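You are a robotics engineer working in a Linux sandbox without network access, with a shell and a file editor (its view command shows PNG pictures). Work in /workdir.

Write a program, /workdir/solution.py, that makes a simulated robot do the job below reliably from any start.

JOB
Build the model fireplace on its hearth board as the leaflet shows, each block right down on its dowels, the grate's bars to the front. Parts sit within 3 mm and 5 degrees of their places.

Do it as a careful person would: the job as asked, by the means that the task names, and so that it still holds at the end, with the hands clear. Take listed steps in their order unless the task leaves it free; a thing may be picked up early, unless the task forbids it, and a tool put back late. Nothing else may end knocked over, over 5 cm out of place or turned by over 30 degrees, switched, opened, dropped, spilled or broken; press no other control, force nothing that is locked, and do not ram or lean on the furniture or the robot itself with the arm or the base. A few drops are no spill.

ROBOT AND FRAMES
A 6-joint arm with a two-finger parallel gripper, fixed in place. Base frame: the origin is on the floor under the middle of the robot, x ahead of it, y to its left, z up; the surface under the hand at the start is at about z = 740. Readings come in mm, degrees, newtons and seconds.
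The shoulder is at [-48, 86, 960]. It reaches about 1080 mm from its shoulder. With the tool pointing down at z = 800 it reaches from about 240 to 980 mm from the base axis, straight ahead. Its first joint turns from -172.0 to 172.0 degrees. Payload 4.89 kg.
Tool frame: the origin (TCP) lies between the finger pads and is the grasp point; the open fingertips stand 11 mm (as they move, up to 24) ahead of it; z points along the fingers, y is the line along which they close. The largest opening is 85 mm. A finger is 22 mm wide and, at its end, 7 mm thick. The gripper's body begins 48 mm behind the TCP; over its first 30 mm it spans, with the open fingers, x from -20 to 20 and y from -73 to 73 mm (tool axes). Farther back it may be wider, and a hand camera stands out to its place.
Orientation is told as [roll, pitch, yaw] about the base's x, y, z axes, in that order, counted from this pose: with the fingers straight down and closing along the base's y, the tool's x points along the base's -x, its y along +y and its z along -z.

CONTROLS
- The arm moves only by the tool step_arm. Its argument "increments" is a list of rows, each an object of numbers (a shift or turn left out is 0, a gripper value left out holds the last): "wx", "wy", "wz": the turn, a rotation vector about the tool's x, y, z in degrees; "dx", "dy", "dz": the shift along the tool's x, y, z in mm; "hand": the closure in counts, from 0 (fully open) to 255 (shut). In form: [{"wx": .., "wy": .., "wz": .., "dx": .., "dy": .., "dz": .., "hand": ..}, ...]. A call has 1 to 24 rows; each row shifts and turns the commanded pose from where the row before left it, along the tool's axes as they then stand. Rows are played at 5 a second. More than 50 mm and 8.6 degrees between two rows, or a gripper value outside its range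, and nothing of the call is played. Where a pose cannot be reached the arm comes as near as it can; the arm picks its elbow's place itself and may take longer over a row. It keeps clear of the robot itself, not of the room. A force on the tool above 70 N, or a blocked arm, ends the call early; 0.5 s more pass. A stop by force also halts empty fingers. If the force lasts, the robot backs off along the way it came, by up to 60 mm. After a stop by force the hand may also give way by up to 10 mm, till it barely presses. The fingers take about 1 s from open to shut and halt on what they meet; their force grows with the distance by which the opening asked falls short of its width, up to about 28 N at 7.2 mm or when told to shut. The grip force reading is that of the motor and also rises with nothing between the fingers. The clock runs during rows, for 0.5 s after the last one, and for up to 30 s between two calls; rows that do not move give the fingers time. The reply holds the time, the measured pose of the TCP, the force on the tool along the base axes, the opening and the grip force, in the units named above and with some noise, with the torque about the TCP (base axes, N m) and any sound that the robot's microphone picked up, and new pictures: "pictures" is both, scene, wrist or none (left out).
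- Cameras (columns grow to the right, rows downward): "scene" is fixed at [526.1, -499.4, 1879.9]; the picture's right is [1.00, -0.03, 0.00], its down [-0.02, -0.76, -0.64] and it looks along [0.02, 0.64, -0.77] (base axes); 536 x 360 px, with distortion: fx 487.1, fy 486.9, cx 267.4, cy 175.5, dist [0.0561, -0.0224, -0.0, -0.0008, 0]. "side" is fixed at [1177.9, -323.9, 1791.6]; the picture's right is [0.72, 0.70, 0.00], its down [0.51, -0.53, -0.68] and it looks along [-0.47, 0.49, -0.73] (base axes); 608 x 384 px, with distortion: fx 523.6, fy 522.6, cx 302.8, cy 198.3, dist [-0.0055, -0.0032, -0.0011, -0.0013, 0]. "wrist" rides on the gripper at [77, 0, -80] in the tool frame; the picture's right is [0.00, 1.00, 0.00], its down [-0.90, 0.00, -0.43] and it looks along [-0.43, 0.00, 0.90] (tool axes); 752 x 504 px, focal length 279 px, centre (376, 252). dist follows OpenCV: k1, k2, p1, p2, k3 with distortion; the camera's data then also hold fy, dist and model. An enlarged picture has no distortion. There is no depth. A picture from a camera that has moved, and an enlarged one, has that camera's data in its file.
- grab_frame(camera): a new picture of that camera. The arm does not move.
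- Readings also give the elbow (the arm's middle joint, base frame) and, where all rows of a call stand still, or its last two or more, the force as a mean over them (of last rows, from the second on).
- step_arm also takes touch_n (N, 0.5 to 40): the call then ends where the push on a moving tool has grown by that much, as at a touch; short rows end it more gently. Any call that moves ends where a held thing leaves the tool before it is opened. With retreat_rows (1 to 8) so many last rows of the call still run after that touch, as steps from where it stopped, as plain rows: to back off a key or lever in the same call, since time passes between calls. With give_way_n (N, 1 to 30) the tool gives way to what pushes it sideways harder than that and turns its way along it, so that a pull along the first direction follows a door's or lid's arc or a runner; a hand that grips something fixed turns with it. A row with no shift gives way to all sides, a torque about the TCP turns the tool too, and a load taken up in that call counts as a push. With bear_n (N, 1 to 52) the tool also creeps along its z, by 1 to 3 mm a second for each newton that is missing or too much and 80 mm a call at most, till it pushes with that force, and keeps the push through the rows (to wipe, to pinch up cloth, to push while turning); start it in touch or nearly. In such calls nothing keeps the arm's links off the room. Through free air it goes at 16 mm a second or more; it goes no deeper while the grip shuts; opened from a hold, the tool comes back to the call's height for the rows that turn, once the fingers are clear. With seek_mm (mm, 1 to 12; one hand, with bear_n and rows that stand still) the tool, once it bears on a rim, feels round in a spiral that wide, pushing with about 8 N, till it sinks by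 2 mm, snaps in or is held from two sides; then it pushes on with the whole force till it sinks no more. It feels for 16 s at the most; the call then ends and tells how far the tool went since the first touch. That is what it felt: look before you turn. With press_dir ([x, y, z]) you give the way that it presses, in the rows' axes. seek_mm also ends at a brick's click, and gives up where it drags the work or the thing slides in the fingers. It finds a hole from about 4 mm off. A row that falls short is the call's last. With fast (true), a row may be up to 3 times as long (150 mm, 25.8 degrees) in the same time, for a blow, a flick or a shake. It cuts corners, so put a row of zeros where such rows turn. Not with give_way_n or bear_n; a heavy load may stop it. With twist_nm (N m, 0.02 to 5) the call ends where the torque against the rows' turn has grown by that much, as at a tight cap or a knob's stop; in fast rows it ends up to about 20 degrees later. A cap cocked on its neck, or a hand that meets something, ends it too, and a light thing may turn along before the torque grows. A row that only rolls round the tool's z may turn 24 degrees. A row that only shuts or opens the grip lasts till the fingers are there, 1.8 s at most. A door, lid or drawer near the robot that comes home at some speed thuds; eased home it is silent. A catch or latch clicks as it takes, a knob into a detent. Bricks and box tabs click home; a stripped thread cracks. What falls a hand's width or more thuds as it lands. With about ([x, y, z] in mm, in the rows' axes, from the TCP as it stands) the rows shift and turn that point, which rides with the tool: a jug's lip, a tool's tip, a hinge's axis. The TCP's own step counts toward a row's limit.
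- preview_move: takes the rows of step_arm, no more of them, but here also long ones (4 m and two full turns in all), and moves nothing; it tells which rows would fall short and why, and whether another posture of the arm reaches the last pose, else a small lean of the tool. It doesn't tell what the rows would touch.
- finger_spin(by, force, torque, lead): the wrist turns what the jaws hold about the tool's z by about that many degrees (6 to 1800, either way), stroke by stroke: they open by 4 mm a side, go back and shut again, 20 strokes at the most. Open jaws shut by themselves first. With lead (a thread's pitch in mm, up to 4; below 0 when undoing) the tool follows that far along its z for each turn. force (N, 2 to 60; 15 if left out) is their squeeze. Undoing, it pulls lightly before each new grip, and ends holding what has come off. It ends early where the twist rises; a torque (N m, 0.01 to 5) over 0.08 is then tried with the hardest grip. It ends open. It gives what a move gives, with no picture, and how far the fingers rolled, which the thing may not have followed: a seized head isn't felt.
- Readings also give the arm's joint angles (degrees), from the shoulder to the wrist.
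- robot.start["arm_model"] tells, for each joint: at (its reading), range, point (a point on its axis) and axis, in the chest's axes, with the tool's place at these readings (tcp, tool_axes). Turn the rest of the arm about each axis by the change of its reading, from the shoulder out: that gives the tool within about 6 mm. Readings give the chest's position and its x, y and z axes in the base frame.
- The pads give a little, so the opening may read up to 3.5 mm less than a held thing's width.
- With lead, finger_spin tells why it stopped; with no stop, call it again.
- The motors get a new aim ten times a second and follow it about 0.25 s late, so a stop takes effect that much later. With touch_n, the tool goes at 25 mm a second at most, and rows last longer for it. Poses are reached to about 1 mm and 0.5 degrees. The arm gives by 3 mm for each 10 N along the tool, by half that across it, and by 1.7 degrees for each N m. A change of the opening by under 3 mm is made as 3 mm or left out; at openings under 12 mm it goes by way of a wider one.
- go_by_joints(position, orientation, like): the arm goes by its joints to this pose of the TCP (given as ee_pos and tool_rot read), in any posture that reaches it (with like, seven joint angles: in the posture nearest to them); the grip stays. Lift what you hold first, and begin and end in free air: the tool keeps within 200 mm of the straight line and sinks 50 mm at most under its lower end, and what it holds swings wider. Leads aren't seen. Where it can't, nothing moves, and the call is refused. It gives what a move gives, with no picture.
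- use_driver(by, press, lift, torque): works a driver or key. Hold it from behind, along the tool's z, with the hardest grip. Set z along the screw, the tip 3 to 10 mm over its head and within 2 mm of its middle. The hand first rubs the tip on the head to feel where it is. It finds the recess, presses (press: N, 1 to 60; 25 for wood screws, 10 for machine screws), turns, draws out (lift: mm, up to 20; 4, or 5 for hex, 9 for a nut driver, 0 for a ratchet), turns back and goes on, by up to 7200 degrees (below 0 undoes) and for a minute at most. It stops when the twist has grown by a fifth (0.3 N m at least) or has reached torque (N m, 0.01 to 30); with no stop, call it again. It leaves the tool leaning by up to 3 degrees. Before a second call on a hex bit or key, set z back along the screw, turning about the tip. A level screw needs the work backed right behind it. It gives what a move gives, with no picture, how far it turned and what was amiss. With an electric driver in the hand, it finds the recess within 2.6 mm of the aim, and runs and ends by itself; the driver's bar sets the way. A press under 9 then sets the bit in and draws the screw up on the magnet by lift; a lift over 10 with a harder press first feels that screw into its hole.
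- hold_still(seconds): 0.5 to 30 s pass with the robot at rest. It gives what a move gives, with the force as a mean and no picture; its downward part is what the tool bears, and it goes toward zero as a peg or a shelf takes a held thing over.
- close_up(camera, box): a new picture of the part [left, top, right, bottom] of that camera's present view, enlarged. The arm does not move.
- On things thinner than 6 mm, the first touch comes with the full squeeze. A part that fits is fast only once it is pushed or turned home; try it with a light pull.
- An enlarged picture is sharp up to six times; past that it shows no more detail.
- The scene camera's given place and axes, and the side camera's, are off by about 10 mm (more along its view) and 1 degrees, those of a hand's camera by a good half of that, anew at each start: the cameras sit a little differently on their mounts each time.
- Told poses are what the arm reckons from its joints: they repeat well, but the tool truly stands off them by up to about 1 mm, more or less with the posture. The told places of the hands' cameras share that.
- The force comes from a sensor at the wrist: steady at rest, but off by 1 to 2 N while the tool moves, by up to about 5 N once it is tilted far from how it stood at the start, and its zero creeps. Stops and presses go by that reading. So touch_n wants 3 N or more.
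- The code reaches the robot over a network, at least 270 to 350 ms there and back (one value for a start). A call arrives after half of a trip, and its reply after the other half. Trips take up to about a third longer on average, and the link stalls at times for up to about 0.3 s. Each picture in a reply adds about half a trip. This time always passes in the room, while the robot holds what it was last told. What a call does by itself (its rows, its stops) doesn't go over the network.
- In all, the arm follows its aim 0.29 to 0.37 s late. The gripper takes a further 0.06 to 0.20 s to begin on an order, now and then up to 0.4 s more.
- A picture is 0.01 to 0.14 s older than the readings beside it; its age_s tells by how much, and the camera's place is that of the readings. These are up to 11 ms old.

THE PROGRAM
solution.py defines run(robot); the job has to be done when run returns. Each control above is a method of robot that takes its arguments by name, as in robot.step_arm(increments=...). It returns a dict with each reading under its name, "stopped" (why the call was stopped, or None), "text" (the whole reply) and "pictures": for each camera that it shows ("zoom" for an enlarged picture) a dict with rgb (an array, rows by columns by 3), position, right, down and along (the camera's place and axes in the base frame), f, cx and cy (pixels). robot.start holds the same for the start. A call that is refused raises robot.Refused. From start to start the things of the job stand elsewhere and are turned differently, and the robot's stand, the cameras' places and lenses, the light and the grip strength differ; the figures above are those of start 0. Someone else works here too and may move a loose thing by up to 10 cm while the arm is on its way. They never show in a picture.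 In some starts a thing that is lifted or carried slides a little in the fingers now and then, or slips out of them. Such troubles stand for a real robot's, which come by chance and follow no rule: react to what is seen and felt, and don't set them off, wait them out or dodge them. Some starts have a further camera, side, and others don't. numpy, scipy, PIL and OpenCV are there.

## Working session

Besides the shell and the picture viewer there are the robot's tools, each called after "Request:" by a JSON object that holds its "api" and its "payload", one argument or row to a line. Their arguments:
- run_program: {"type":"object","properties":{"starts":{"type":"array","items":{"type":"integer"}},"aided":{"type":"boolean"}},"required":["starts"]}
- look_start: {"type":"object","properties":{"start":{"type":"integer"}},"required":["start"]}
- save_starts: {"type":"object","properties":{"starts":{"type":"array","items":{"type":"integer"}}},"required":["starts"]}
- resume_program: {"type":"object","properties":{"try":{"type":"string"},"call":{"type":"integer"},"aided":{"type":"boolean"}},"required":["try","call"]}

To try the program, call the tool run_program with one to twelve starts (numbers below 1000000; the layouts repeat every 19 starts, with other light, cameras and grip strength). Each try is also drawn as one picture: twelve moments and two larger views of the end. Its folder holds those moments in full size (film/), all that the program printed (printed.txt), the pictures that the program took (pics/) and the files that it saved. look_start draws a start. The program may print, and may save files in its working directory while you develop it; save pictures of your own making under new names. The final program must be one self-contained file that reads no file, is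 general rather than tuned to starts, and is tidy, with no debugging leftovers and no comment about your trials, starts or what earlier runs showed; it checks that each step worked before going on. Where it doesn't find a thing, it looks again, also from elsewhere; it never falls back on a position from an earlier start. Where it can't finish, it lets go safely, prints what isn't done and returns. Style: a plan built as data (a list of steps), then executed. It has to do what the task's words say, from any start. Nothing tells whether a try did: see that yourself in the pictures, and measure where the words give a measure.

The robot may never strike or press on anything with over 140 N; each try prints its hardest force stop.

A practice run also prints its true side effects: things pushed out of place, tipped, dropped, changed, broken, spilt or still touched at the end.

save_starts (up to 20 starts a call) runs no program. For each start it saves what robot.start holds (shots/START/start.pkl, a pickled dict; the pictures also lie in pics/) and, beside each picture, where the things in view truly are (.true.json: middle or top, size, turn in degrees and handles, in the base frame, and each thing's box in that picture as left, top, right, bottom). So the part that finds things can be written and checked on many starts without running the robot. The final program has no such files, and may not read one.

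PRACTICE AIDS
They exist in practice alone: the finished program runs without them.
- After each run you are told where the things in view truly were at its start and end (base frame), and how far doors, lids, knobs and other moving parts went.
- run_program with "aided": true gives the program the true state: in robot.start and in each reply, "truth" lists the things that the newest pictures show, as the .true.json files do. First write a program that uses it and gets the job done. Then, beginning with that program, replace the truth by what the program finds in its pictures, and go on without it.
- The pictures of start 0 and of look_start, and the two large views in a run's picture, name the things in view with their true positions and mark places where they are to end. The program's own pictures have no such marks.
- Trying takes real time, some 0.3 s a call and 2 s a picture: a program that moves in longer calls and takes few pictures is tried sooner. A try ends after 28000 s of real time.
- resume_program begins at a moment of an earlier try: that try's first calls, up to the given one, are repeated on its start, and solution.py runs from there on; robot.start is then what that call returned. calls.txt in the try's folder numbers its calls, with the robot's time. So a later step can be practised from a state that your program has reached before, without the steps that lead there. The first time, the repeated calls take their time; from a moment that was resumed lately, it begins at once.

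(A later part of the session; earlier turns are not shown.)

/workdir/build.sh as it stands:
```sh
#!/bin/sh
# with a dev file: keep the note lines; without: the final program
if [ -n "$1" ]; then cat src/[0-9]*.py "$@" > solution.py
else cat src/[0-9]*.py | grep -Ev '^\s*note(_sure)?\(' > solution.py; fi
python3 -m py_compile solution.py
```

```bash
cd /workdir && grep -h "stop c" runs/0[23]*/log.txt | sed 's/.*stop c[0-9]*: //' | cut -c1-70 | sort | uniq -c | sort -rn | head; grep -B3 -A3 "stop c.*force" runs/0[23]*/log.txt | cut -c1-220 | head -80; cat src/20_parts.py
```

```text
      7 stopped in row 4: the held thing left the tool; the commanded pose is 
      7 stopped in row 3: the held thing left the tool; the commanded pose is 
      6 stopped in row 5: the held thing left the tool; the commanded pose is 
      5 stopped in row 7: the held thing left the tool; the commanded pose is 
      4 stopped in row 1: the held thing left the tool; the commanded pose is 
      4 stopped in row 1: the arm was blocked (forearm on something outside); 
      4 stopped in row 14: the held thing left the tool; the commanded pose is
      3 stopped in row 9: the held thing left the tool; the commanded pose is 
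      3 stopped in row 6: the held thing left the tool; the commanded pose is 
      3 stopped in row 12: the held thing left the tool; the commanded pose is
runs/029_start201/log.txt-326 c867 gripped    0.00 [] true-est(tool) [0.3, -0.7, -0.3] yaw -17 tilt 90
runs/029_start201/log.txt-    stop c870: stopped in row 4: the held thing left the tool; the commanded pose is now the measured one [273.  47.  31.]
runs/029_start201/log.txt-327 c870 TROUBLE stopped in row 4: the held thing left the tool; the commanded pose is now the measured one 0.00 [] 
runs/029_start201/log.txt:    stop c871: stopped in row 4: the force on the tool passed its limit at 83 N (the readings are from after the stop); the c [297.  98.  62.]
runs/029_start201/log.txt-328 c871 TROUBLE stopped in row 4: the force on the tool passed its limit at 83 N (the readings are from after the stop); the commanded pose is now the measured one 0.00 [] 
runs/029_start201/log.txt-329 c888 survey     3.00 [9.5, 7.1, 7.5, 8.9, 9.6] 
runs/029_start201/log.txt-330 c900 fallen wide chimney block 0.83 [8.0, -0.0, 0.1, 10.0] true-est(tool) [0.1, 0.7, -0.5] yaw -0 tilt 0
# ---------------------------------------------------------------- the kit

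DOWEL = 7.0
SLAB_TOP = 37.0

# Each finish as yellowness, redness and brightness, counted from the table's wood.
FINISH = {
    "wood": (0.0, 0.0, 0.0), "board": (0.15, 0.13, -0.15),
    "stone": (-0.32, 0.0, -0.15), "slate": (-0.37, 0.0, -0.65), "soot": (-0.32, 0.0, -0.95),
    "iron": (-0.28, 0.0, -1.5), "clay": (0.1, 0.42, -0.7), "bark": (-0.12, 0.12, -1.0),
    "log": (0.02, 0.06, -0.2), "paper": (-0.29, 0.0, 0.15), "tape": (-0.2, -0.03, 0.2),
    "hole": (-0.25, 0.1, -1.3), "hand": (-0.28, 0.0, -1.5),
}


class Solid:
    """A convex piece of one finish."""

    def __init__(self, finish, points, frame=np.eye(4)):
        self.finish, self.own, self.frame = finish, points, frame
        self.points = apply(frame, points)
        self.planes = np.unique(ConvexHull(self.points).equations.round(5), axis=0)
        self.boxes = Boxes.of(np.array([np.min(points, 0), np.max(points, 0)]), frame)

    def hit(self, origin, rays):
        """How far along each ray the piece is met; inf for a miss."""
        gap = -(self.planes[:, :3] @ origin + self.planes[:, 3])
        slope = rays @ self.planes[:, :3].T
        with np.errstate(divide="ignore", invalid="ignore"):
            along = gap / slope
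        enter = np.where(slope < 0, along, 0).max(1)
        leave = np.where(slope >= 0, along, np.inf).min(1)
        return np.where(enter < leave, enter, np.inf)


def cuboid(finish, *limits):
    return Solid(finish, corners(box(*limits)))


def prism(finish, profile, half_width):
    return Solid(finish, [(x, y, z) for x, z in profile for y in (-half_width, half_width)])


def turned(finish, profile, x=0.0, y=0.0, z=0.0, sides=12):
    angles = (np.arange(sides) + 0.5) * 2 * np.pi / sides
    return Solid(finish, [(x + r * np.cos(a), y + r * np.sin(a), z + h)
                          for r, h in profile for a in angles])


def dowels(places, z):
    return [turned("wood", [(2.55, 0), (2.55, 4.8), (1.4, DOWEL)], x, y, z) for x, y in places]


def holes(places, z=0.0, radius=2.9):
    return [turned("hole", [(radius, -0.02), (radius, 0.02)], x, y, z) for x, y in places]


@dataclass(eq=False)
class Kind:
    """A part, in its own frame: the origin is under its middle, and its front faces -y.

    turns leave it alike, margin is the doubt about its shape, and berth the room left in passing it.
    """

    name: str
    size: tuple
    solids: list
    turns: tuple = (0, 180)
    margin: float = 0.0
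    berth: float = 15.0

    def __post_init__(self):
        self.body, self.round = block(*self.size), len(self.turns) > 2
        self.points = np.vstack([s.points for s in self.solids])
        self.boxes = Boxes.joined([s.boxes for s in self.solids if s.boxes.halves.min() > 0.1])

    def rests(self):
        """The poses in which the part can lie on a table, with its middle over the origin; upright first."""
        bulk = np.vstack([s.points for s in self.solids if s.finish != "hole"])
        block_itself = np.vstack([s.points for s in self.solids if s.finish not in ("hole", "wood")])
        planes, middle = ConvexHull(bulk).equations, self.body.mean(0)
        found = []
        for plane in sorted(planes, key=lambda p: (round(p[2], 2), -np.abs(p[:2]).max())):
            height = -plane[:3] @ middle - plane[3]
            steady = (planes[:, :3] @ (middle + height * plane[:3]) + planes[:, 3]).max() < 0.05
            on_dowels = (block_itself @ plane[:3] + plane[3]).max() < -1
            alike = [-rest[2, :3] @ apply(pose(rz=turn), plane[:3]) for rest in found for turn in self.turns]
            if steady and not on_dowels and max(alike, default=0) < 0.95:
                found.append(pose(z=height) @ facing_down(plane[:3]) @ pose(*-middle))
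        return found

    def flips(self):
        """The turns about its middle after which the part fills much the same space."""
        middle = pose(*self.body.mean(0))
        return [middle @ pose(0, 0, 0, *turn.as_rotvec(degrees=True)) @ inverse(middle)
                for turn in Rotation.create_group("O")
                if np.abs(np.abs(turn.apply(self.size)) - self.size).max() < 10]

    def all_rests(self):
        """Its rests, with those that only look the same."""
        return self.rests[:1] + [rest @ pose(rz=turn) for rest in self.rests[1:] for turn in self.turns]


def lying(kind, at):
    """The ways to lie on the table, turned like a pose and the nearest to it first, the middle over the origin."""
    rests = sorted(kind.all_rests, key=lambda rest: -rest[2, :3] @ at[2, :3])
    turns = [at[:3, :3] @ rest[:3, :3].T for rest in rests]
    return [pose(rz=heading([t[0, 0] + t[1, 1], t[1, 0] - t[0, 1]])) @ rest for t, rest in zip(turns, rests)]


def masonry(name, length, width, height, sockets, pegs):
    """A brick block; its facing stands a little proud of its body."""
    x, y = length / 2 + 0.3, width / 2 + 0.2
    return Kind(name, (length, width, height),
                [cuboid("stone", -x, x, -y, y, 0, height)] + holes(sockets) + dowels(pegs, height))


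def pair(x=0.0, y=0.0):
    return [(-x, -y), (x, y)]


SLAB = cuboid("stone", -104.7, 104.7, -28.0, 49.5, 20, SLAB_TOP)
HEARTH = Kind("hearth board", (270, 135, 20), [
    cuboid("board", -135, 135, -67.5, 67.5, 0, 20), SLAB,
    cuboid("soot", -16, 16, 5.7, 33.7, SLAB_TOP - 0.1, SLAB_TOP + 0.05),
] + dowels([(s * x, y) for s in (-1, 1) for x, y in
            [(76.2, 6.7), (76.2, 38.7), (40.0, 42.2), (22.5, 15.7)]], SLAB_TOP), turns=(0,))
GRATE = Kind("fire grate", (26, 20, 13), [
    cuboid("iron", -12.7, 12.7, -10, 8, 0, 12.6), cuboid("iron", -13, 13, 7.8, 10, 0, 20.7),
], turns=(0,))
RACK = Kind("log rack", (30, 24, 21), [
    cuboid("iron", -15, -13.9, -12, 12, 0, 22.3), cuboid("iron", 13.9, 15, -12, 12, 0, 22.3),
    cuboid("iron", -13.9, 13.9, -12, 12, 0, 1.2), cuboid("bark", -13.9, 13.9, -11.8, 11.8, 1.2, 17.5),
    prism("bark", [(2.3, 21.1), (4.7, 17.5), (2.3, 17.5)], 12.1),
    prism("bark", [(8.6, 21.4), (13.5, 19.7), (13.5, 17.5), (8.6, 17.5)], 12.1),
    prism("log", [(-13.2, 2), (-4.6, 2), (-4.6, 17.5), (-7, 20.7), (-12.8, 19.6)], 12.3),
    prism("log", [(-3.8, 2), (4.2, 2), (4.2, 17.5), (2.2, 21), (-2.5, 20.4), (-3.8, 17)], 12.3),
    prism("log", [(5.4, 2), (13.2, 2), (13.2, 19.4), (8.5, 21.3), (5.2, 18.5)], 12.3),
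], turns=(0,))
BREAST = Kind("chimney breast", (56, 39, 77.5), [
    cuboid("stone", -28.3, 28.3, -19.6, 19.6, 26.5, 77.5),
    cuboid("stone", -28.3, -16.7, -19.6, 19.6, 0, 26.5), cuboid("stone", 16.7, 28.3, -19.6, 19.6, 0, 26.5),
    cuboid("stone", -26.3, -16.7, -30, -19.6, 0, 36.5), cuboid("stone", 16.7, 26.3, -30, -19.6, 0, 36.5),
    cuboid("stone", -16.7, 16.7, -30, -19.6, 25, 36.5), cuboid("clay", -28, 28, -32.8, -19.6, 36.5, 41),
    cuboid("iron", -16.7, -16.6, -29.6, 19.4, 0.1, 26.5), cuboid("iron", 16.6, 16.7, -29.6, 19.4, 0.1, 26.5),
    cuboid("iron", -16.6, 16.6, -19.6, 19.4, 26.4, 26.5), cuboid("iron", -16.6, 16.6, -29.6, -19.5, 24.9, 25),
] + holes(pair(22.5)), turns=(0,))
PIER = masonry("brick pier", 20, 53, 77.5, pair(y=16), [(0, 0)])
PANEL = masonry("wall panel", 131, 14, 77.5, pair(40), [])
LINTEL = masonry("lintel", 172.3, 53.3, 15.1, pair(76.2), pair(14))
WIDE = masonry("wide chimney block", 56, 48, 55.7, pair(14), pair(14))
SLIM = masonry("slim chimney block", 46, 32, 56.3, pair(14), pair(14))
COPING = Kind("chimney coping", (56, 42, 12),
              [cuboid("slate", -28, 28, -21, 21, 0, 12)] + holes(pair(14)) + dowels([(0, 0)], 12))
POT = Kind("chimney pot", (17, 17, 23), [
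    turned("clay", [(8.5, 0), (8.5, 3), (7.4, 8), (7.0, 20)], sides=24),
    turned("clay", [(8.45, 20), (8.45, 23)], sides=24),
] + holes([(0, 0)]) + holes([(0, 0)], 23, 5.0), turns=tuple(range(0, 360, 30)))
LEAFLET = Kind("leaflet", (420, 136, 290), [
    Solid("paper", corners(box(-210, 210, 0, 3, 0, 303)), pose(y=-68, rx=-18)),
    Solid("paper", corners(box(-210, 210, -3, 0, 0, 291)), pose(y=68, rx=8)),
    cuboid("paper", -210, 210, -67, 67, 0, 2),
], turns=(0,), margin=6.0)
TAPE = Kind("tape roll", (112, 112, 25), [
    Solid(finish, [apply(pose(rz=a), [r, 0, z]) for r in radii for a in (-23, -8, 8, 23) for z in heights],
          pose(rz=turn))
    for finish, radii, heights in [("wood", (40, 56), (0, 24.8)), ("tape", (42, 56), (24.9, 25))]
    for turn in range(0, 360, 45)
], turns=tuple(range(0, 360, 45)), margin=2.0)


def furniture(length, depth):
    """The table, with the walls behind it and beyond its ends; the origin is on its top."""
    x, y = length / 2, depth / 2
    return (Kind("table", (length, depth, 0), [cuboid("wood", -x, x, -y, y, -25, 0)]),
            Kind("walls", (0, 0, 0), [
                cuboid("stone", -x - 100, x + 100, y + 19, y + 100, 0, 900),
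                cuboid("stone", -x - 100, -x - 12, -y - 400, y + 100, 0, 900),
                cuboid("stone", x + 60, x + 100, -y, y + 100, 0, 900),
            ], margin=2.0, berth=1.0))


@dataclass(eq=False)
class Thing:
    """A part where it stands; lead tells how much better it has been seen to fit so than turned round."""

    kind: Kind
    pose: np.ndarray
    lead: float = 0.0

    @property
    def middle(self):
        return apply(self.pose, self.kind.body.mean(0))

    @property
    def points(self):
        return apply(self.pose, self.kind.points)

    @property
    def boxes(self):
        return self.kind.boxes.at(self.pose)

    @property
    def upright(self):
        return self.pose[2, 2] > 0.99


@dataclass
class Gate:
    """An edge that a part has to pass: its height over the part's place, the offsets to try, the pushes.

    What already stands may hide the part there.
    """

    level: float
    offsets: list
    forces: tuple
    hidden: bool = False


ON_DOWELS = Gate(DOWEL, [(0, 0)] + [apply(pose(rz=turn + 30 * ring), [0, radius, 0])[:2]
                                    for ring, radius in enumerate((1.3, 2.25, 2.6))
                                    for turn in (0, 180, 60, 240, 120, 300)], (12, 25))
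BETWEEN_PIERS = Gate(77.5, [(k / 4, 1.6) for k in sorted(range(-8, 9), key=lambda k: abs(k) + 4 * (k % 2))], ())
AGAINST_BREAST = Gate(DOWEL, [(0, 0.2), (0, 1.2), (0, -0.8), (0, 2.2)], (12, 20), hidden=True)


@dataclass(eq=False)
class Step:
    """One part of the leaflet: its place on the hearth, the way down, and where it is pressed home."""

    name: str
    kind: Kind
    place: tuple
    gates: tuple = ()
    press: tuple = ()


PLAN = [
    Step("grate", GRATE, (0, 19.7, SLAB_TOP)),
    Step("left log rack", RACK, (-47.2, 15.7, SLAB_TOP)),
    Step("right log rack", RACK, (47.2, 15.7, SLAB_TOP)),
    Step("chimney breast", BREAST, (0, 15.7, SLAB_TOP), (ON_DOWELS,), ((-16, 0), (16, 0))),
    Step("left pier", PIER, (-76.2, 22.7, SLAB_TOP), (ON_DOWELS,), ((0, -16), (0, 16))),
    Step("right pier", PIER, (76.2, 22.7, SLAB_TOP), (ON_DOWELS,), ((0, -16), (0, 16))),
    Step("wall panel", PANEL, (0, 42.2, SLAB_TOP), (BETWEEN_PIERS, AGAINST_BREAST), ((-44, 0), (44, 0))),
    Step("lintel", LINTEL, (0, 22.7, SLAB_TOP + 77.5), (ON_DOWELS,), ((-72, 0), (72, 0))),
    Step("wide chimney block", WIDE, (0, 22.7, SLAB_TOP + 92.6), (ON_DOWELS,), ((0, 0),)),
    Step("slim chimney block", SLIM, (0, 22.7, SLAB_TOP + 148.3), (ON_DOWELS,), ((0, 0),)),
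    Step("coping", COPING, (0, 22.7, SLAB_TOP + 204.6), (ON_DOWELS,), ((-14, 0), (14, 0))),
    Step("chimney pot", POT, (0, 22.7, SLAB_TOP + 216.6), (ON_DOWELS,), ((0, 0),)),
]


def hearth_with(steps):
    """The hearth board with the parts of some steps on it."""
    solids = [Solid(s.finish, s.own, pose(*step.place) @ s.frame) for step in steps for s in step.kind.solids]
    return Kind(HEARTH.name, HEARTH.size, HEARTH.solids + solids)
```

```bash
cd /workdir && python3 - <<'E'
L=[l.split() for l in open('runs/038_start1000/calls.txt')]
s='';p=0
for n,t,_,k in L:
    s+=f"{n}:{'Z' if k=='close_up' else ''}{float(t)-p:.0f} "; p=float(t)
print(s)
E
```

```text
1:1 2:2 3:Z0 4:3 5:Z0 6:3 7:Z0 8:4 9:2 10:Z0 11:2 12:Z0 13:2 14:Z0 15:2 16:Z0 17:6 18:Z0 19:2 20:Z0 21:2 22:Z0 23:2 24:Z0 25:10 26:Z0 27:4 28:Z0 29:4 30:Z0 31:2 32:Z0 33:3 34:Z0 35:4 36:Z0 37:16 38:Z0 39:2 40:3 41:Z0 42:2 43:3 44:2 45:Z0 46:2 47:6 48:Z0 49:Z1 50:2 51:3 52:1 53:1 54:4 55:2 56:2 57:Z0 58:7 59:1 60:Z0 61:2 62:3 63:Z0 64:2 65:2 66:2 67:Z0 68:2 69:12 70:Z0 71:Z1 72:2 73:2 74:1 75:1 76:1 77:6 78:2 79:Z0 80:2 81:Z0 82:2 83:Z0 84:2 85:Z0 86:6 87:Z0 88:2 89:Z0 90:2 91:Z0 92:2 93:Z0 94:26 95:Z0 96:3 97:Z0 98:3 99:Z0 100:3 101:Z0 102:19 103:2 104:Z0 105:4 106:Z0 107:4 108:Z0 109:6 110:3 111:Z0 112:7 113:4 114:Z0 115:2 116:3 117:Z0 118:2 119:2 120:2 121:Z0 122:2 123:10 124:Z0 125:Z1 126:2 127:2 128:1 129:4 130:2 131:2 132:Z0 133:6 134:Z0 135:2 136:3 137:Z0 138:2 139:3 140:2 141:Z0 142:2 143:9 144:Z0 145:Z1 146:2 147:4 148:1 149:6 150:3 151:Z0 152:2 153:2 154:Z0 155:3 156:1 157:2 158:6 159:1 160:1 161:2 162:6 163:1 164:6 165:1 166:Z0 167:2 168:2 169:Z0 170:2 171:3 172:2 173:Z0 174:2 175:5 176:Z0 177:Z1 178:2 179:4 180:1 181:1 182:1 183:1 184:1 185:6 186:3 187:Z0 188:2 189:2 190:Z0 191:2 192:1 193:2 194:6 195:1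 196:1 197:2 198:6 199:1 200:3 201:Z0 202:2 203:2 204:Z0 205:2 206:3 207:2 208:Z0 209:2 210:5 211:Z0 212:Z1 213:2 214:4 215:1 216:1 217:1 218:1 219:1 220:4 221:3 222:Z1 223:2 224:2 225:Z0 226:2 227:1 228:2 229:6 230:1 231:1 232:2 233:6 234:1 235:5 236:Z0 237:2 238:3 239:Z0 240:2 241:3 242:2 243:Z0 244:2 245:7 246:Z0 247:Z1 248:2 249:3 250:1 251:5 252:Z0 253:2 254:1 255:1 256:1 257:1 258:1 259:1 260:6 261:Z0 262:6 263:1 264:1 265:1 266:1 267:6 268:3 269:2 270:3 271:Z0 272:2 273:1 274:2 275:6 276:1 277:2 278:2 279:6 280:1 281:4 282:Z0 283:2 284:2 285:Z0 286:2 287:2 288:2 289:Z0 290:2 291:9 292:2 293:Z0 294:Z1 295:2 296:2 297:1 298:6 299:3 300:Z0 301:3 302:2 303:Z0 304:2 305:2 306:2 307:6 308:1 309:2 310:2 311:6 312:1 313:3 314:Z0 315:2 316:3 317:Z0 318:6 319:4 320:2 321:Z0 322:2 323:Z0 324:2 325:Z0 326:2 327:Z0 328:6 329:Z0 330:2 331:Z0 332:2 333:Z0 334:2 335:Z0 336:11 337:Z0 338:2 339:3 340:Z0 341:2 342:3 343:2 344:Z0 345:2 346:8 347:Z0 348:Z1 349:2 350:4 351:1 352:1 353:1 354:1 355:4 356:3 357:4 358:1 359:Z0 360:2 361:2 362:Z0 363:3 364:1 365:2 366:6 367:1 368:1 369:2 370:Z0 371:2 372:3 373:Z0 374:2 375:3 376:2 377:Z0 378:2 379:9 380:Z0 381:Z1 382:2 383:4 384:1 385:5 386:3 387:Z0 388:3 389:2 390:Z0 391:2 392:1 393:2 394:6 395:1 396:1 397:4 398:Z0 399:2 400:3 401:Z0 402:2 403:2 404:2 405:Z0 406:2 407:8 408:Z0 409:Z1 410:2 411:2 412:1 413:6 414:3 415:Z0 416:2 417:2 418:Z0 419:2 420:3 421:2 422:6 423:1 424:1 425:1 426:2 427:6 428:1 429:1 430:5 431:Z0 432:2 433:3 434:Z0 435:2 436:3 437:2 438:Z0 439:2 440:8 441:Z0 442:Z1 443:2 444:3 445:1 446:6 447:3 448:Z0 449:2 450:2 451:Z0 452:2 453:1 454:2 455:5 456:1 457:1 458:5 
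```

```bash
cd /workdir && python3 - <<'E'
import cv2,numpy as np,json
ims=[]
for n in (57,60,64,67,70,71,79,81,95,97,99,101):
    im=cv2.imread(f'runs/038_start1000/pics/{n:03d}_zoom.png'); j=json.load(open(f'runs/038_start1000/pics/{n:03d}_zoom.json'))
    im=cv2.resize(im,(420,282)); cv2.putText(im,str(n),(5,20),0,0.7,(0,0,255),2); ims.append(im); print(n,j['position'])
cv2.imwrite('tmp/o.png',np.vstack([np.hstack(ims[i:i+3]) for i in range(0,12,3)]))
E
```

```text
57 [324.2, 255.0, 847.6][ WARN:0@0.024] global loadsave.cpp:275 findDecoder imread_('runs/038_start1000/pics/060_zoom.png'): can't open/read file: check file path/integrity
Traceback (most recent call last):
  File "<stdin>", line 4, in <module>
FileNotFoundError: [Errno 2] No such file or directory: 'runs/038_start1000/pics/060_zoom.json'
```

View /workdir/tmp/o.png

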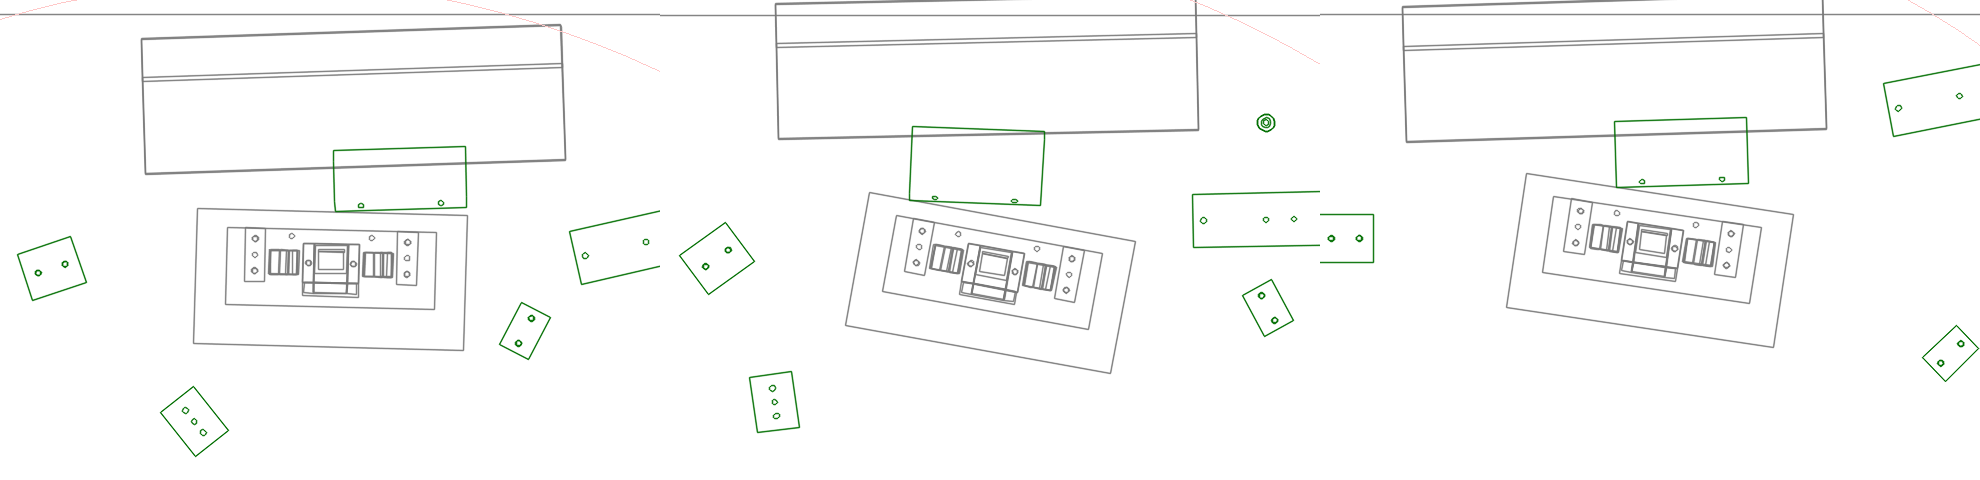

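```bash
cd /workdir && ls runs/038_start1000/pics | grep png | tr '\n' ' '; cat runs/038_start1000/pics/057_zoom.json; python3 - <<'E'
import glob,json
for f in sorted(glob.glob('/workdir/runs/038_start1000/pics/*zoom.json'))[15:50]:
    j=json.load(open(f)); print(f[-13:-10],j['position'],j.get('along'))
E
```

```text
000_scene.png 000_side.png 000_wrist.png 003_zoom.png 006_zoom.png 008_zoom.png 012_zoom.png 015_zoom.png 017_zoom.png 020_zoom.png 023_zoom.png 025_zoom.png 028_zoom.png 030_zoom.png 033_zoom.png 035_zoom.png 038_zoom.png 040_zoom.png 043_zoom.png 045_zoom.png 048_zoom.png 052_zoom.png 057_zoom.png 061_zoom.png 062_zoom.png 072_zoom.png 076_zoom.png 079_zoom.png 084_zoom.png 089_zoom.png 090_zoom.png 099_zoom.png 102_zoom.png 104_zoom.png 106_zoom.png 109_zoom.png 111_zoom.png 113_zoom.png 115_zoom.png 118_zoom.png 120_zoom.png 122_zoom.png 124_zoom.png 129_zoom.png 131_zoom.png 133_zoom.png 137_zoom.png 140_zoom.png 144_zoom.png 148_zoom.png 152_zoom.png 153_zoom.png 160_zoom.png 163_zoom.png 166_zoom.png 170_zoom.png 174_zoom.png 175_zoom.png 181_zoom.png 185_zoom.png 198_zoom.png 201_zoom.png 205_zoom.png 209_zoom.png 210_zoom.png 221_zoom.png 224_zoom.png 236_zoom.png 239_zoom.png 243_zoom.png 246_zoom.png 247_zoom.png 258_zoom.png 261_zoom.png 273_zoom.png 277_zoom.png 281_zoom.png 284_zoom.png 285_zoom.png 290_zoom.png 300_zoom.png 311_zoom.png 323_zoom.png 326_zoom.png 330_zoom.png 334_zoom.png 335_zoom.png 342_zoom.png 345_zoom.png 356_zoom.png 360_zoom.png 364_zoom.png 366_zoom.png 368_zoom.png 370_zoom.png 372_zoom.png 374_zoom.png 376_zoom.png 379_zoom.png 381_zoom.png 384_zoom.png 388_zoom.png 391_zoom.png 392_zoom.png 404_zoom.png 407_zoom.png 415_zoom.png 419_zoom.png 423_zoom.png 426_zoom.png 427_zoom.png 433_zoom.png 436_zoom.png 445_zoom.png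 448_zoom.png 452_zoom.png 455_zoom.png 456_zoom.png 463_zoom.png 466_zoom.png 479_zoom.png 482_zoom.png 487_zoom.png 490_zoom.png 491_zoom.png 497_zoom.png 500_zoom.png {"position": [324.2, 255.0, 847.6], "right": [-0.6801, 0.7332, 0.0015], "down": [0.6627, 0.6139, 0.4288], "along": [0.3136, 0.2926, -0.9034], "f": 1133.9, "cx": 430.9, "cy": -65.0, "age_s": 0.022}043 [618.6, 269.0, 991.9] [-0.2497, 0.3539, -0.9014]
045 [614.1, 220.6, 978.7] [0.0883, 0.5267, -0.8455]
048 [323.4, 255.6, 1081.9] [0.3187, 0.2869, -0.9034]
052 [323.0, 255.3, 884.2] [0.3183, 0.2873, -0.9034]
057 [324.2, 255.0, 847.6] [0.3136, 0.2926, -0.9034]
061 [517.2, 328.1, 920.2] [0.3679, -0.2278, -0.9015]
062 [517.2, 328.0, 920.2] [0.368, -0.2278, -0.9015]
072 [517.7, 326.3, 920.7] [0.3672, -0.2196, -0.9039]
076 [300.5, 528.9, 1082.5] [-0.1504, 0.4035, -0.9026]
079 [299.8, 528.9, 885.3] [-0.1502, 0.4036, -0.9025]
084 [299.3, 527.6, 854.7] [-0.1473, 0.4051, -0.9024]
089 [689.2, 227.1, 921.1] [-0.3663, 0.2261, -0.9027]
090 [689.2, 227.2, 921.1] [-0.3663, 0.2262, -0.9026]
099 [309.4, 537.6, 1166.3] [-0.3089, 0.3033, -0.9014]
102 [502.9, 544.7, 1167.1] [-0.3036, 0.3024, -0.9035]
104 [504.3, 343.0, 1166.5] [-0.3028, 0.3024, -0.9038]
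106 [664.9, 249.2, 1166.9] [-0.3054, 0.3026, -0.9028]
109 [557.2, 355.2, 1166.6] [0.3074, -0.2999, -0.9031]
111 [643.0, 202.7, 1166.1] [0.3079, -0.3001, -0.9029]
113 [809.2, 185.4, 1166.1] [0.3022, -0.3036, -0.9037]
115 [820.1, 33.8, 1166.1] [0.3028, -0.3042, -0.9032]
118 [624.1, 376.3, 932.9] [0.0026, -0.7592, -0.6509]
120 [514.7, 266.0, 932.9] [0.7582, -0.0012, -0.6521]
122 [625.6, 156.1, 932.1] [-0.0023, 0.7592, -0.6508]
124 [735.3, 265.8, 932.3] [-0.7618, 0.0039, -0.6479]
129 [537.1, 400.2, 932.1] [0.3783, -0.6615, -0.6475]
131 [497.2, 249.3, 932.6] [0.657, 0.3815, -0.6503]
133 [647.6, 209.5, 932.3] [-0.3785, 0.6598, -0.6492]
137 [688.7, 359.5, 932.0] [-0.6618, -0.3771, -0.6479]
140 [805.4, 139.1, 1081.4] [-0.3156, 0.2949, -0.9019]
144 [805.9, 140.3, 884.3] [-0.3169, 0.2933, -0.9019]
148 [805.2, 139.3, 853.9] [-0.3173, 0.2932, -0.9019]
152 [505.6, 252.0, 921.2] [0.2213, 0.3669, -0.9036]
153 [505.6, 251.9, 921.2] [0.2212, 0.3668, -0.9036]
160 [505.1, 251.0, 921.1] [0.2209, 0.3667, -0.9037]
```

```bash
cd /workdir && python3 - <<'E'
import cv2,numpy as np,json
ims=[]
for n in (79,84,89,90,118,120,122,124,129,131,133,137):
    im=cv2.imread(f'runs/038_start1000/pics/{n:03d}_zoom.png')
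    im=cv2.resize(im,(480,322)); cv2.putText(im,str(n),(5,20),0,0.7,(0,0,255),2); ims.append(im)
cv2.imwrite('tmp/o.png',np.vstack([np.hstack(ims[i:i+3]) for i in range(0,12,3)]))
E
```

```text
(no output)
```

View /workdir/tmp/o.png

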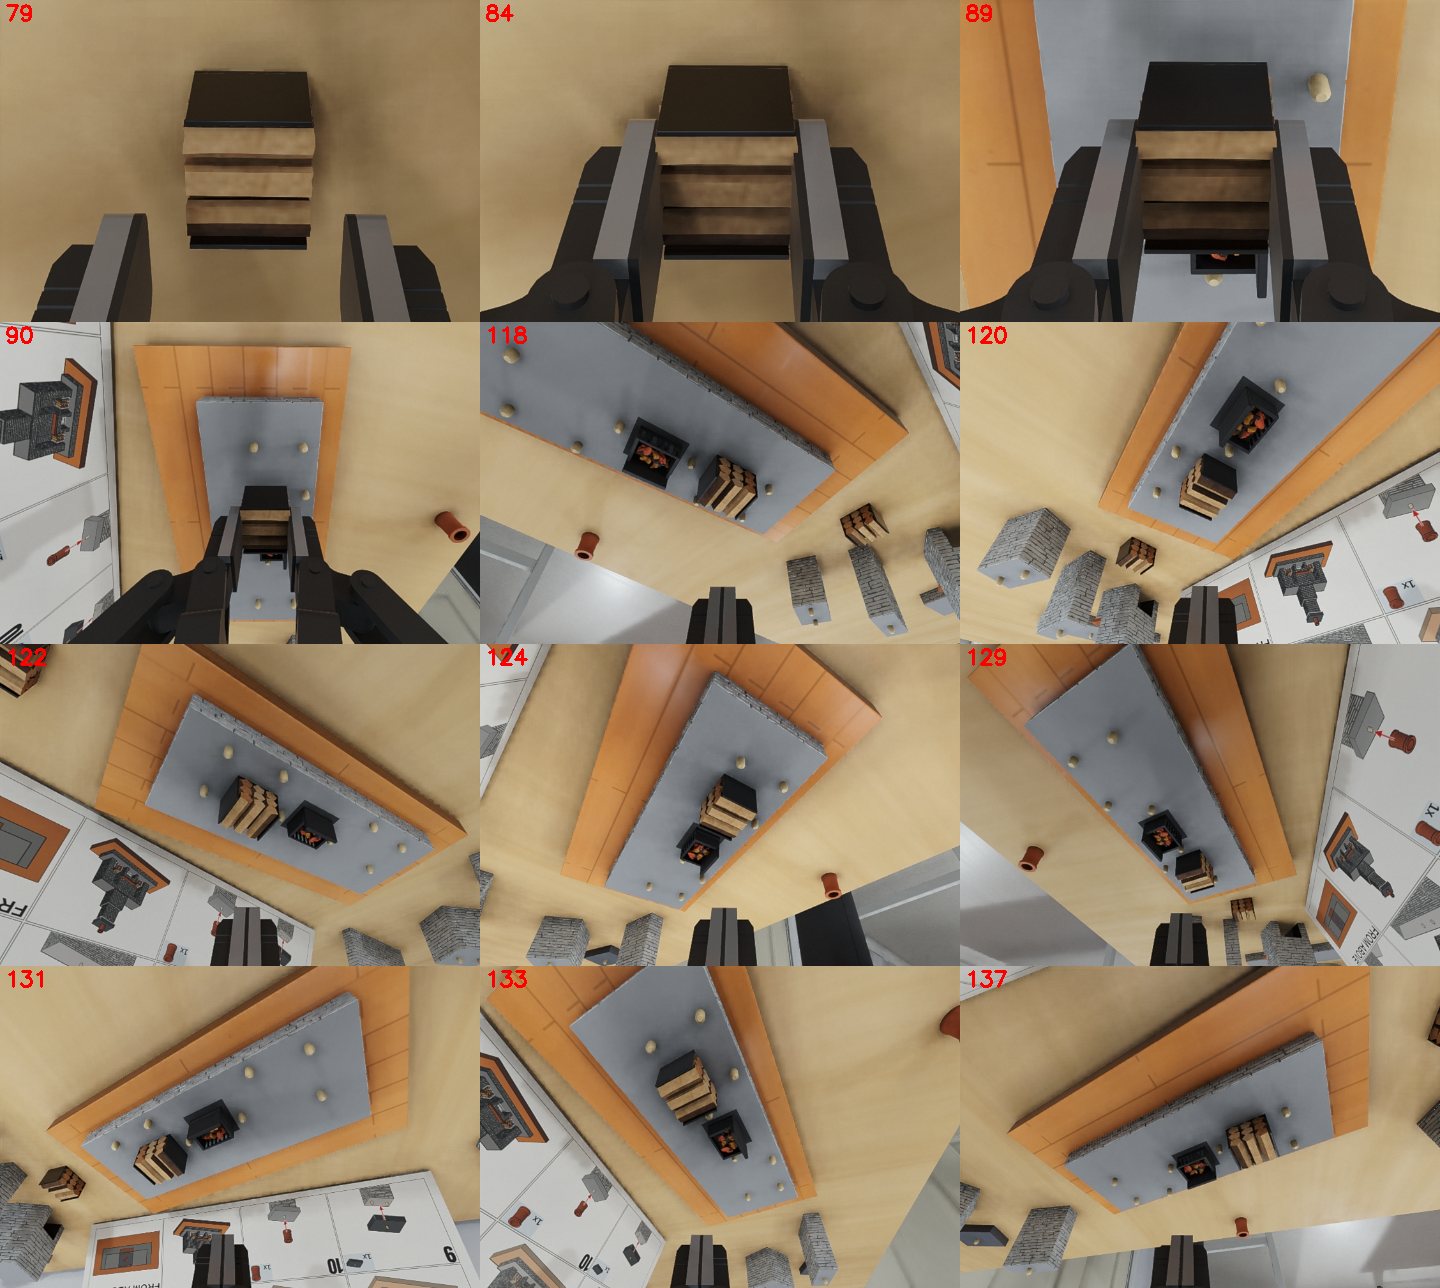

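```bash
cd /workdir && cat > solution.py <<'E'
def run(robot):
    print(robot.start["text"][:900])
E
```

```text
(no output)
```

Request:
{"api": "resume_program", "payload": {
  "try": "038_start1000",
  "call": 74
}}

```text
start 1000: the program ran to its end; ended at 162 s after 0 calls; force stops 1, the hardest at 70 N; side effects: none; picture: runs/039_start1000/film.png
truly, at the start (base frame, mm): hearth board middle [593.0, 303.0, 762.0], turned 148.0 degrees; log rack middle [275.0, 597.0, 751.0], turned 110.0 degrees; brick pier middle [381.0, 383.0, 782.0], turned -142.0 degrees; log rack middle [750.0, 190.0, 751.0], turned -133.0 degrees; brick pier middle [778.0, 124.0, 782.0], turned -142.0 degrees; fire grate middle [380.0, 305.0, 750.0], turned -137.0 degrees; chimney breast middle [857.0, 160.0, 779.0], turned 22.0 degrees; brick wall panel middle [442.0, 570.0, 779.0], turned -39.0 degrees; brick lintel middle [949.0, 99.0, 751.0], turned -126.0 degrees; wide chimney block middle [363.0, 493.0, 771.0], turned -10.0 degrees; slim chimney block middle [715.0, 102.0, 772.0], turned -68.0 degrees; chimney coping middle [272.0, 467.0, 749.0], turned -63.0 degrees; chimney pot middle [486.0, 156.0, 751.0], turned -144.0 degrees; leaflet middle [734.0, 423.0, 885.0], turned -45.0 degrees
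truly, at the end (base frame, mm): hearth board middle [593.0, 303.0, 762.0], turned 148.0 degrees; log rack middle [626.0, 265.0, 788.0], turned 148.0 degrees; brick pier middle [381.0, 383.0, 782.0], turned -142.0 degrees; log rack middle [750.0, 190.0, 751.0], turned -133.0 degrees; brick pier middle [778.0, 124.0, 782.0], turned -142.0 degrees; fire grate middle [583.0, 287.0, 787.0], turned 148.0 degrees; chimney breast middle [857.0, 160.0, 779.0], turned 22.0 degrees; brick wall panel middle [442.0, 570.0, 779.0], turned -39.0 degrees; brick lintel middle [949.0, 99.0, 751.0], turned -126.0 degrees; wide chimney block middle [363.0, 493.0, 771.0], turned -10.0 degrees; slim chimney block middle [715.0, 102.0, 772.0], turned -68.0 degrees; chimney coping middle [272.0, 467.0, 749.0], turned -63.0 degrees; chimney pot middle [486.0, 156.0, 751.0], turned -144.0 degrees; leaflet middle [734.0, 423.0, 885.0], turned -45.0 degrees
truly, parts that move: door lever turns from 0 (shut) to 40 (open) degrees: -0 at the start, -0 to -0 on the way, -0 at the end
time_s: 161.5
ee_pos: [624.3, 266.9, 822.1]
tool_rot: [-0.1, 0.5, 148.0]
force: [-0.1, 0.7, 0.0]
torque: [-0.11, -0.01, 0.0]
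width: 25.2
grip_force: 0.1
joint angles: [13.0, 30.7, 0.0, 101.3, 132.3, 90.3, -135.0]
elbow: [270.0, 55.9, 1326.0]
joints allow a turn about the tool's z of: [310.0, -40.0]
chest position: [0.3, -0.1, 960.0]
chest axes: [[1.0, 0.0, -0.0001], [0.0, 1.0, 0.0], [0.0001, 0.0, 1.0]]
stops so far: 1, the hardest at 70 N
stopped in row 1: the force on the tool passed its limit at 70 N (the readings are from after the stop); the commanded pose is now the measured one
```

```bash
cd /workdir && cp tmp/final_038.py solution.py
```

```text
(no output)
```

```bash
cd /workdir && cat > solution.py <<'E'
def run(robot):
    print(robot.start["text"][:900])
    for k in range(3):
        r = robot.hold_still(seconds=0.5)
        print({k: r[k] for k in ("time_s", "ee_pos", "force", "width", "grip_force", "stopped")})
E
```

```text
(no output)
```

Request:
{"api": "resume_program", "payload": {
  "try": "038_start1000",
  "call": 73
}}

```text
start 1000: the program ran to its end; ended at 164 s after 3 calls; force stops 0; side effects: fp logs1 is still touched; picture: runs/040_start1000/film.png
truly, at the start (base frame, mm): hearth board middle [593.0, 303.0, 762.0], turned 148.0 degrees; log rack middle [275.0, 597.0, 751.0], turned 110.0 degrees; brick pier middle [381.0, 383.0, 782.0], turned -142.0 degrees; log rack middle [750.0, 190.0, 751.0], turned -133.0 degrees; brick pier middle [778.0, 124.0, 782.0], turned -142.0 degrees; fire grate middle [380.0, 305.0, 750.0], turned -137.0 degrees; chimney breast middle [857.0, 160.0, 779.0], turned 22.0 degrees; brick wall panel middle [442.0, 570.0, 779.0], turned -39.0 degrees; brick lintel middle [949.0, 99.0, 751.0], turned -126.0 degrees; wide chimney block middle [363.0, 493.0, 771.0], turned -10.0 degrees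; slim chimney block middle [715.0, 102.0, 772.0], turned -68.0 degrees; chimney coping middle [272.0, 467.0, 749.0], turned -63.0 degrees; chimney pot middle [486.0, 156.0, 751.0], turned -144.0 degrees; leaflet middle [734.0, 423.0, 885.0], turned -45.0 degrees
truly, at the end (base frame, mm): hearth board middle [593.0, 303.0, 762.0], turned 148.0 degrees; log rack middle [625.0, 266.0, 800.0], turned 148.0 degrees; brick pier middle [381.0, 383.0, 782.0], turned -142.0 degrees; log rack middle [750.0, 190.0, 751.0], turned -133.0 degrees; brick pier middle [778.0, 124.0, 782.0], turned -142.0 degrees; fire grate middle [583.0, 287.0, 787.0], turned 148.0 degrees; chimney breast middle [857.0, 160.0, 779.0], turned 22.0 degrees; brick wall panel middle [442.0, 570.0, 779.0], turned -39.0 degrees; brick lintel middle [949.0, 99.0, 751.0], turned -126.0 degrees; wide chimney block middle [363.0, 493.0, 771.0], turned -10.0 degrees; slim chimney block middle [715.0, 102.0, 772.0], turned -68.0 degrees; chimney coping middle [272.0, 467.0, 749.0], turned -63.0 degrees; chimney pot middle [486.0, 156.0, 751.0], turned -144.0 degrees; leaflet middle [734.0, 423.0, 885.0], turned -45.0 degrees
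truly, parts that move: door lever turns from 0 (shut) to 40 (open) degrees: -0 at the start, -0 to -0 on the way, -0 at the end
time_s: 160.1
ee_pos: [623.7, 267.0, 823.5]
tool_rot: [0.1, 0.1, 148.0]
force: [-0.6, 1.2, 0.8]
torque: [-0.19, -0.08, 0.01]
width: 24.8
grip_force: 28.4
joint angles: [13.0, 30.6, 0.0, 101.0, 131.5, 90.1, -135.1]
elbow: [269.0, 54.9, 1326.0]
joints allow a turn about the tool's z of: [310.0, -40.0]
chest position: [0.2, -0.1, 960.0]
chest axes: [[1.0, 0.0, 0.0], [0.0, 1.0, 0.0], [0.0, 0.0, 1.0]]
{'time_s': 161.4, 'ee_pos': [623.7, 267.0, 823.6], 'force': [-0.9, 1.2, 0.9], 'width': 24.8, 'grip_force': 28.6, 'stopped': None}
{'time_s': 162.8, 'ee_pos': [623.7, 267.0, 823.6], 'force': [-0.7, 1.2, 1.1], 'width': 24.8, 'grip_force': 28.9, 'stopped': None}
{'time_s': 164.2, 'ee_pos': [623.7, 267.0, 823.5], 'force': [-0.7, 0.8, 0.9], 'width': 24.8, 'grip_force': 28.8, 'stopped': None}
```

```bash
cd /workdir && cp tmp/final_038.py solution.py
```

```text
(no output)
```

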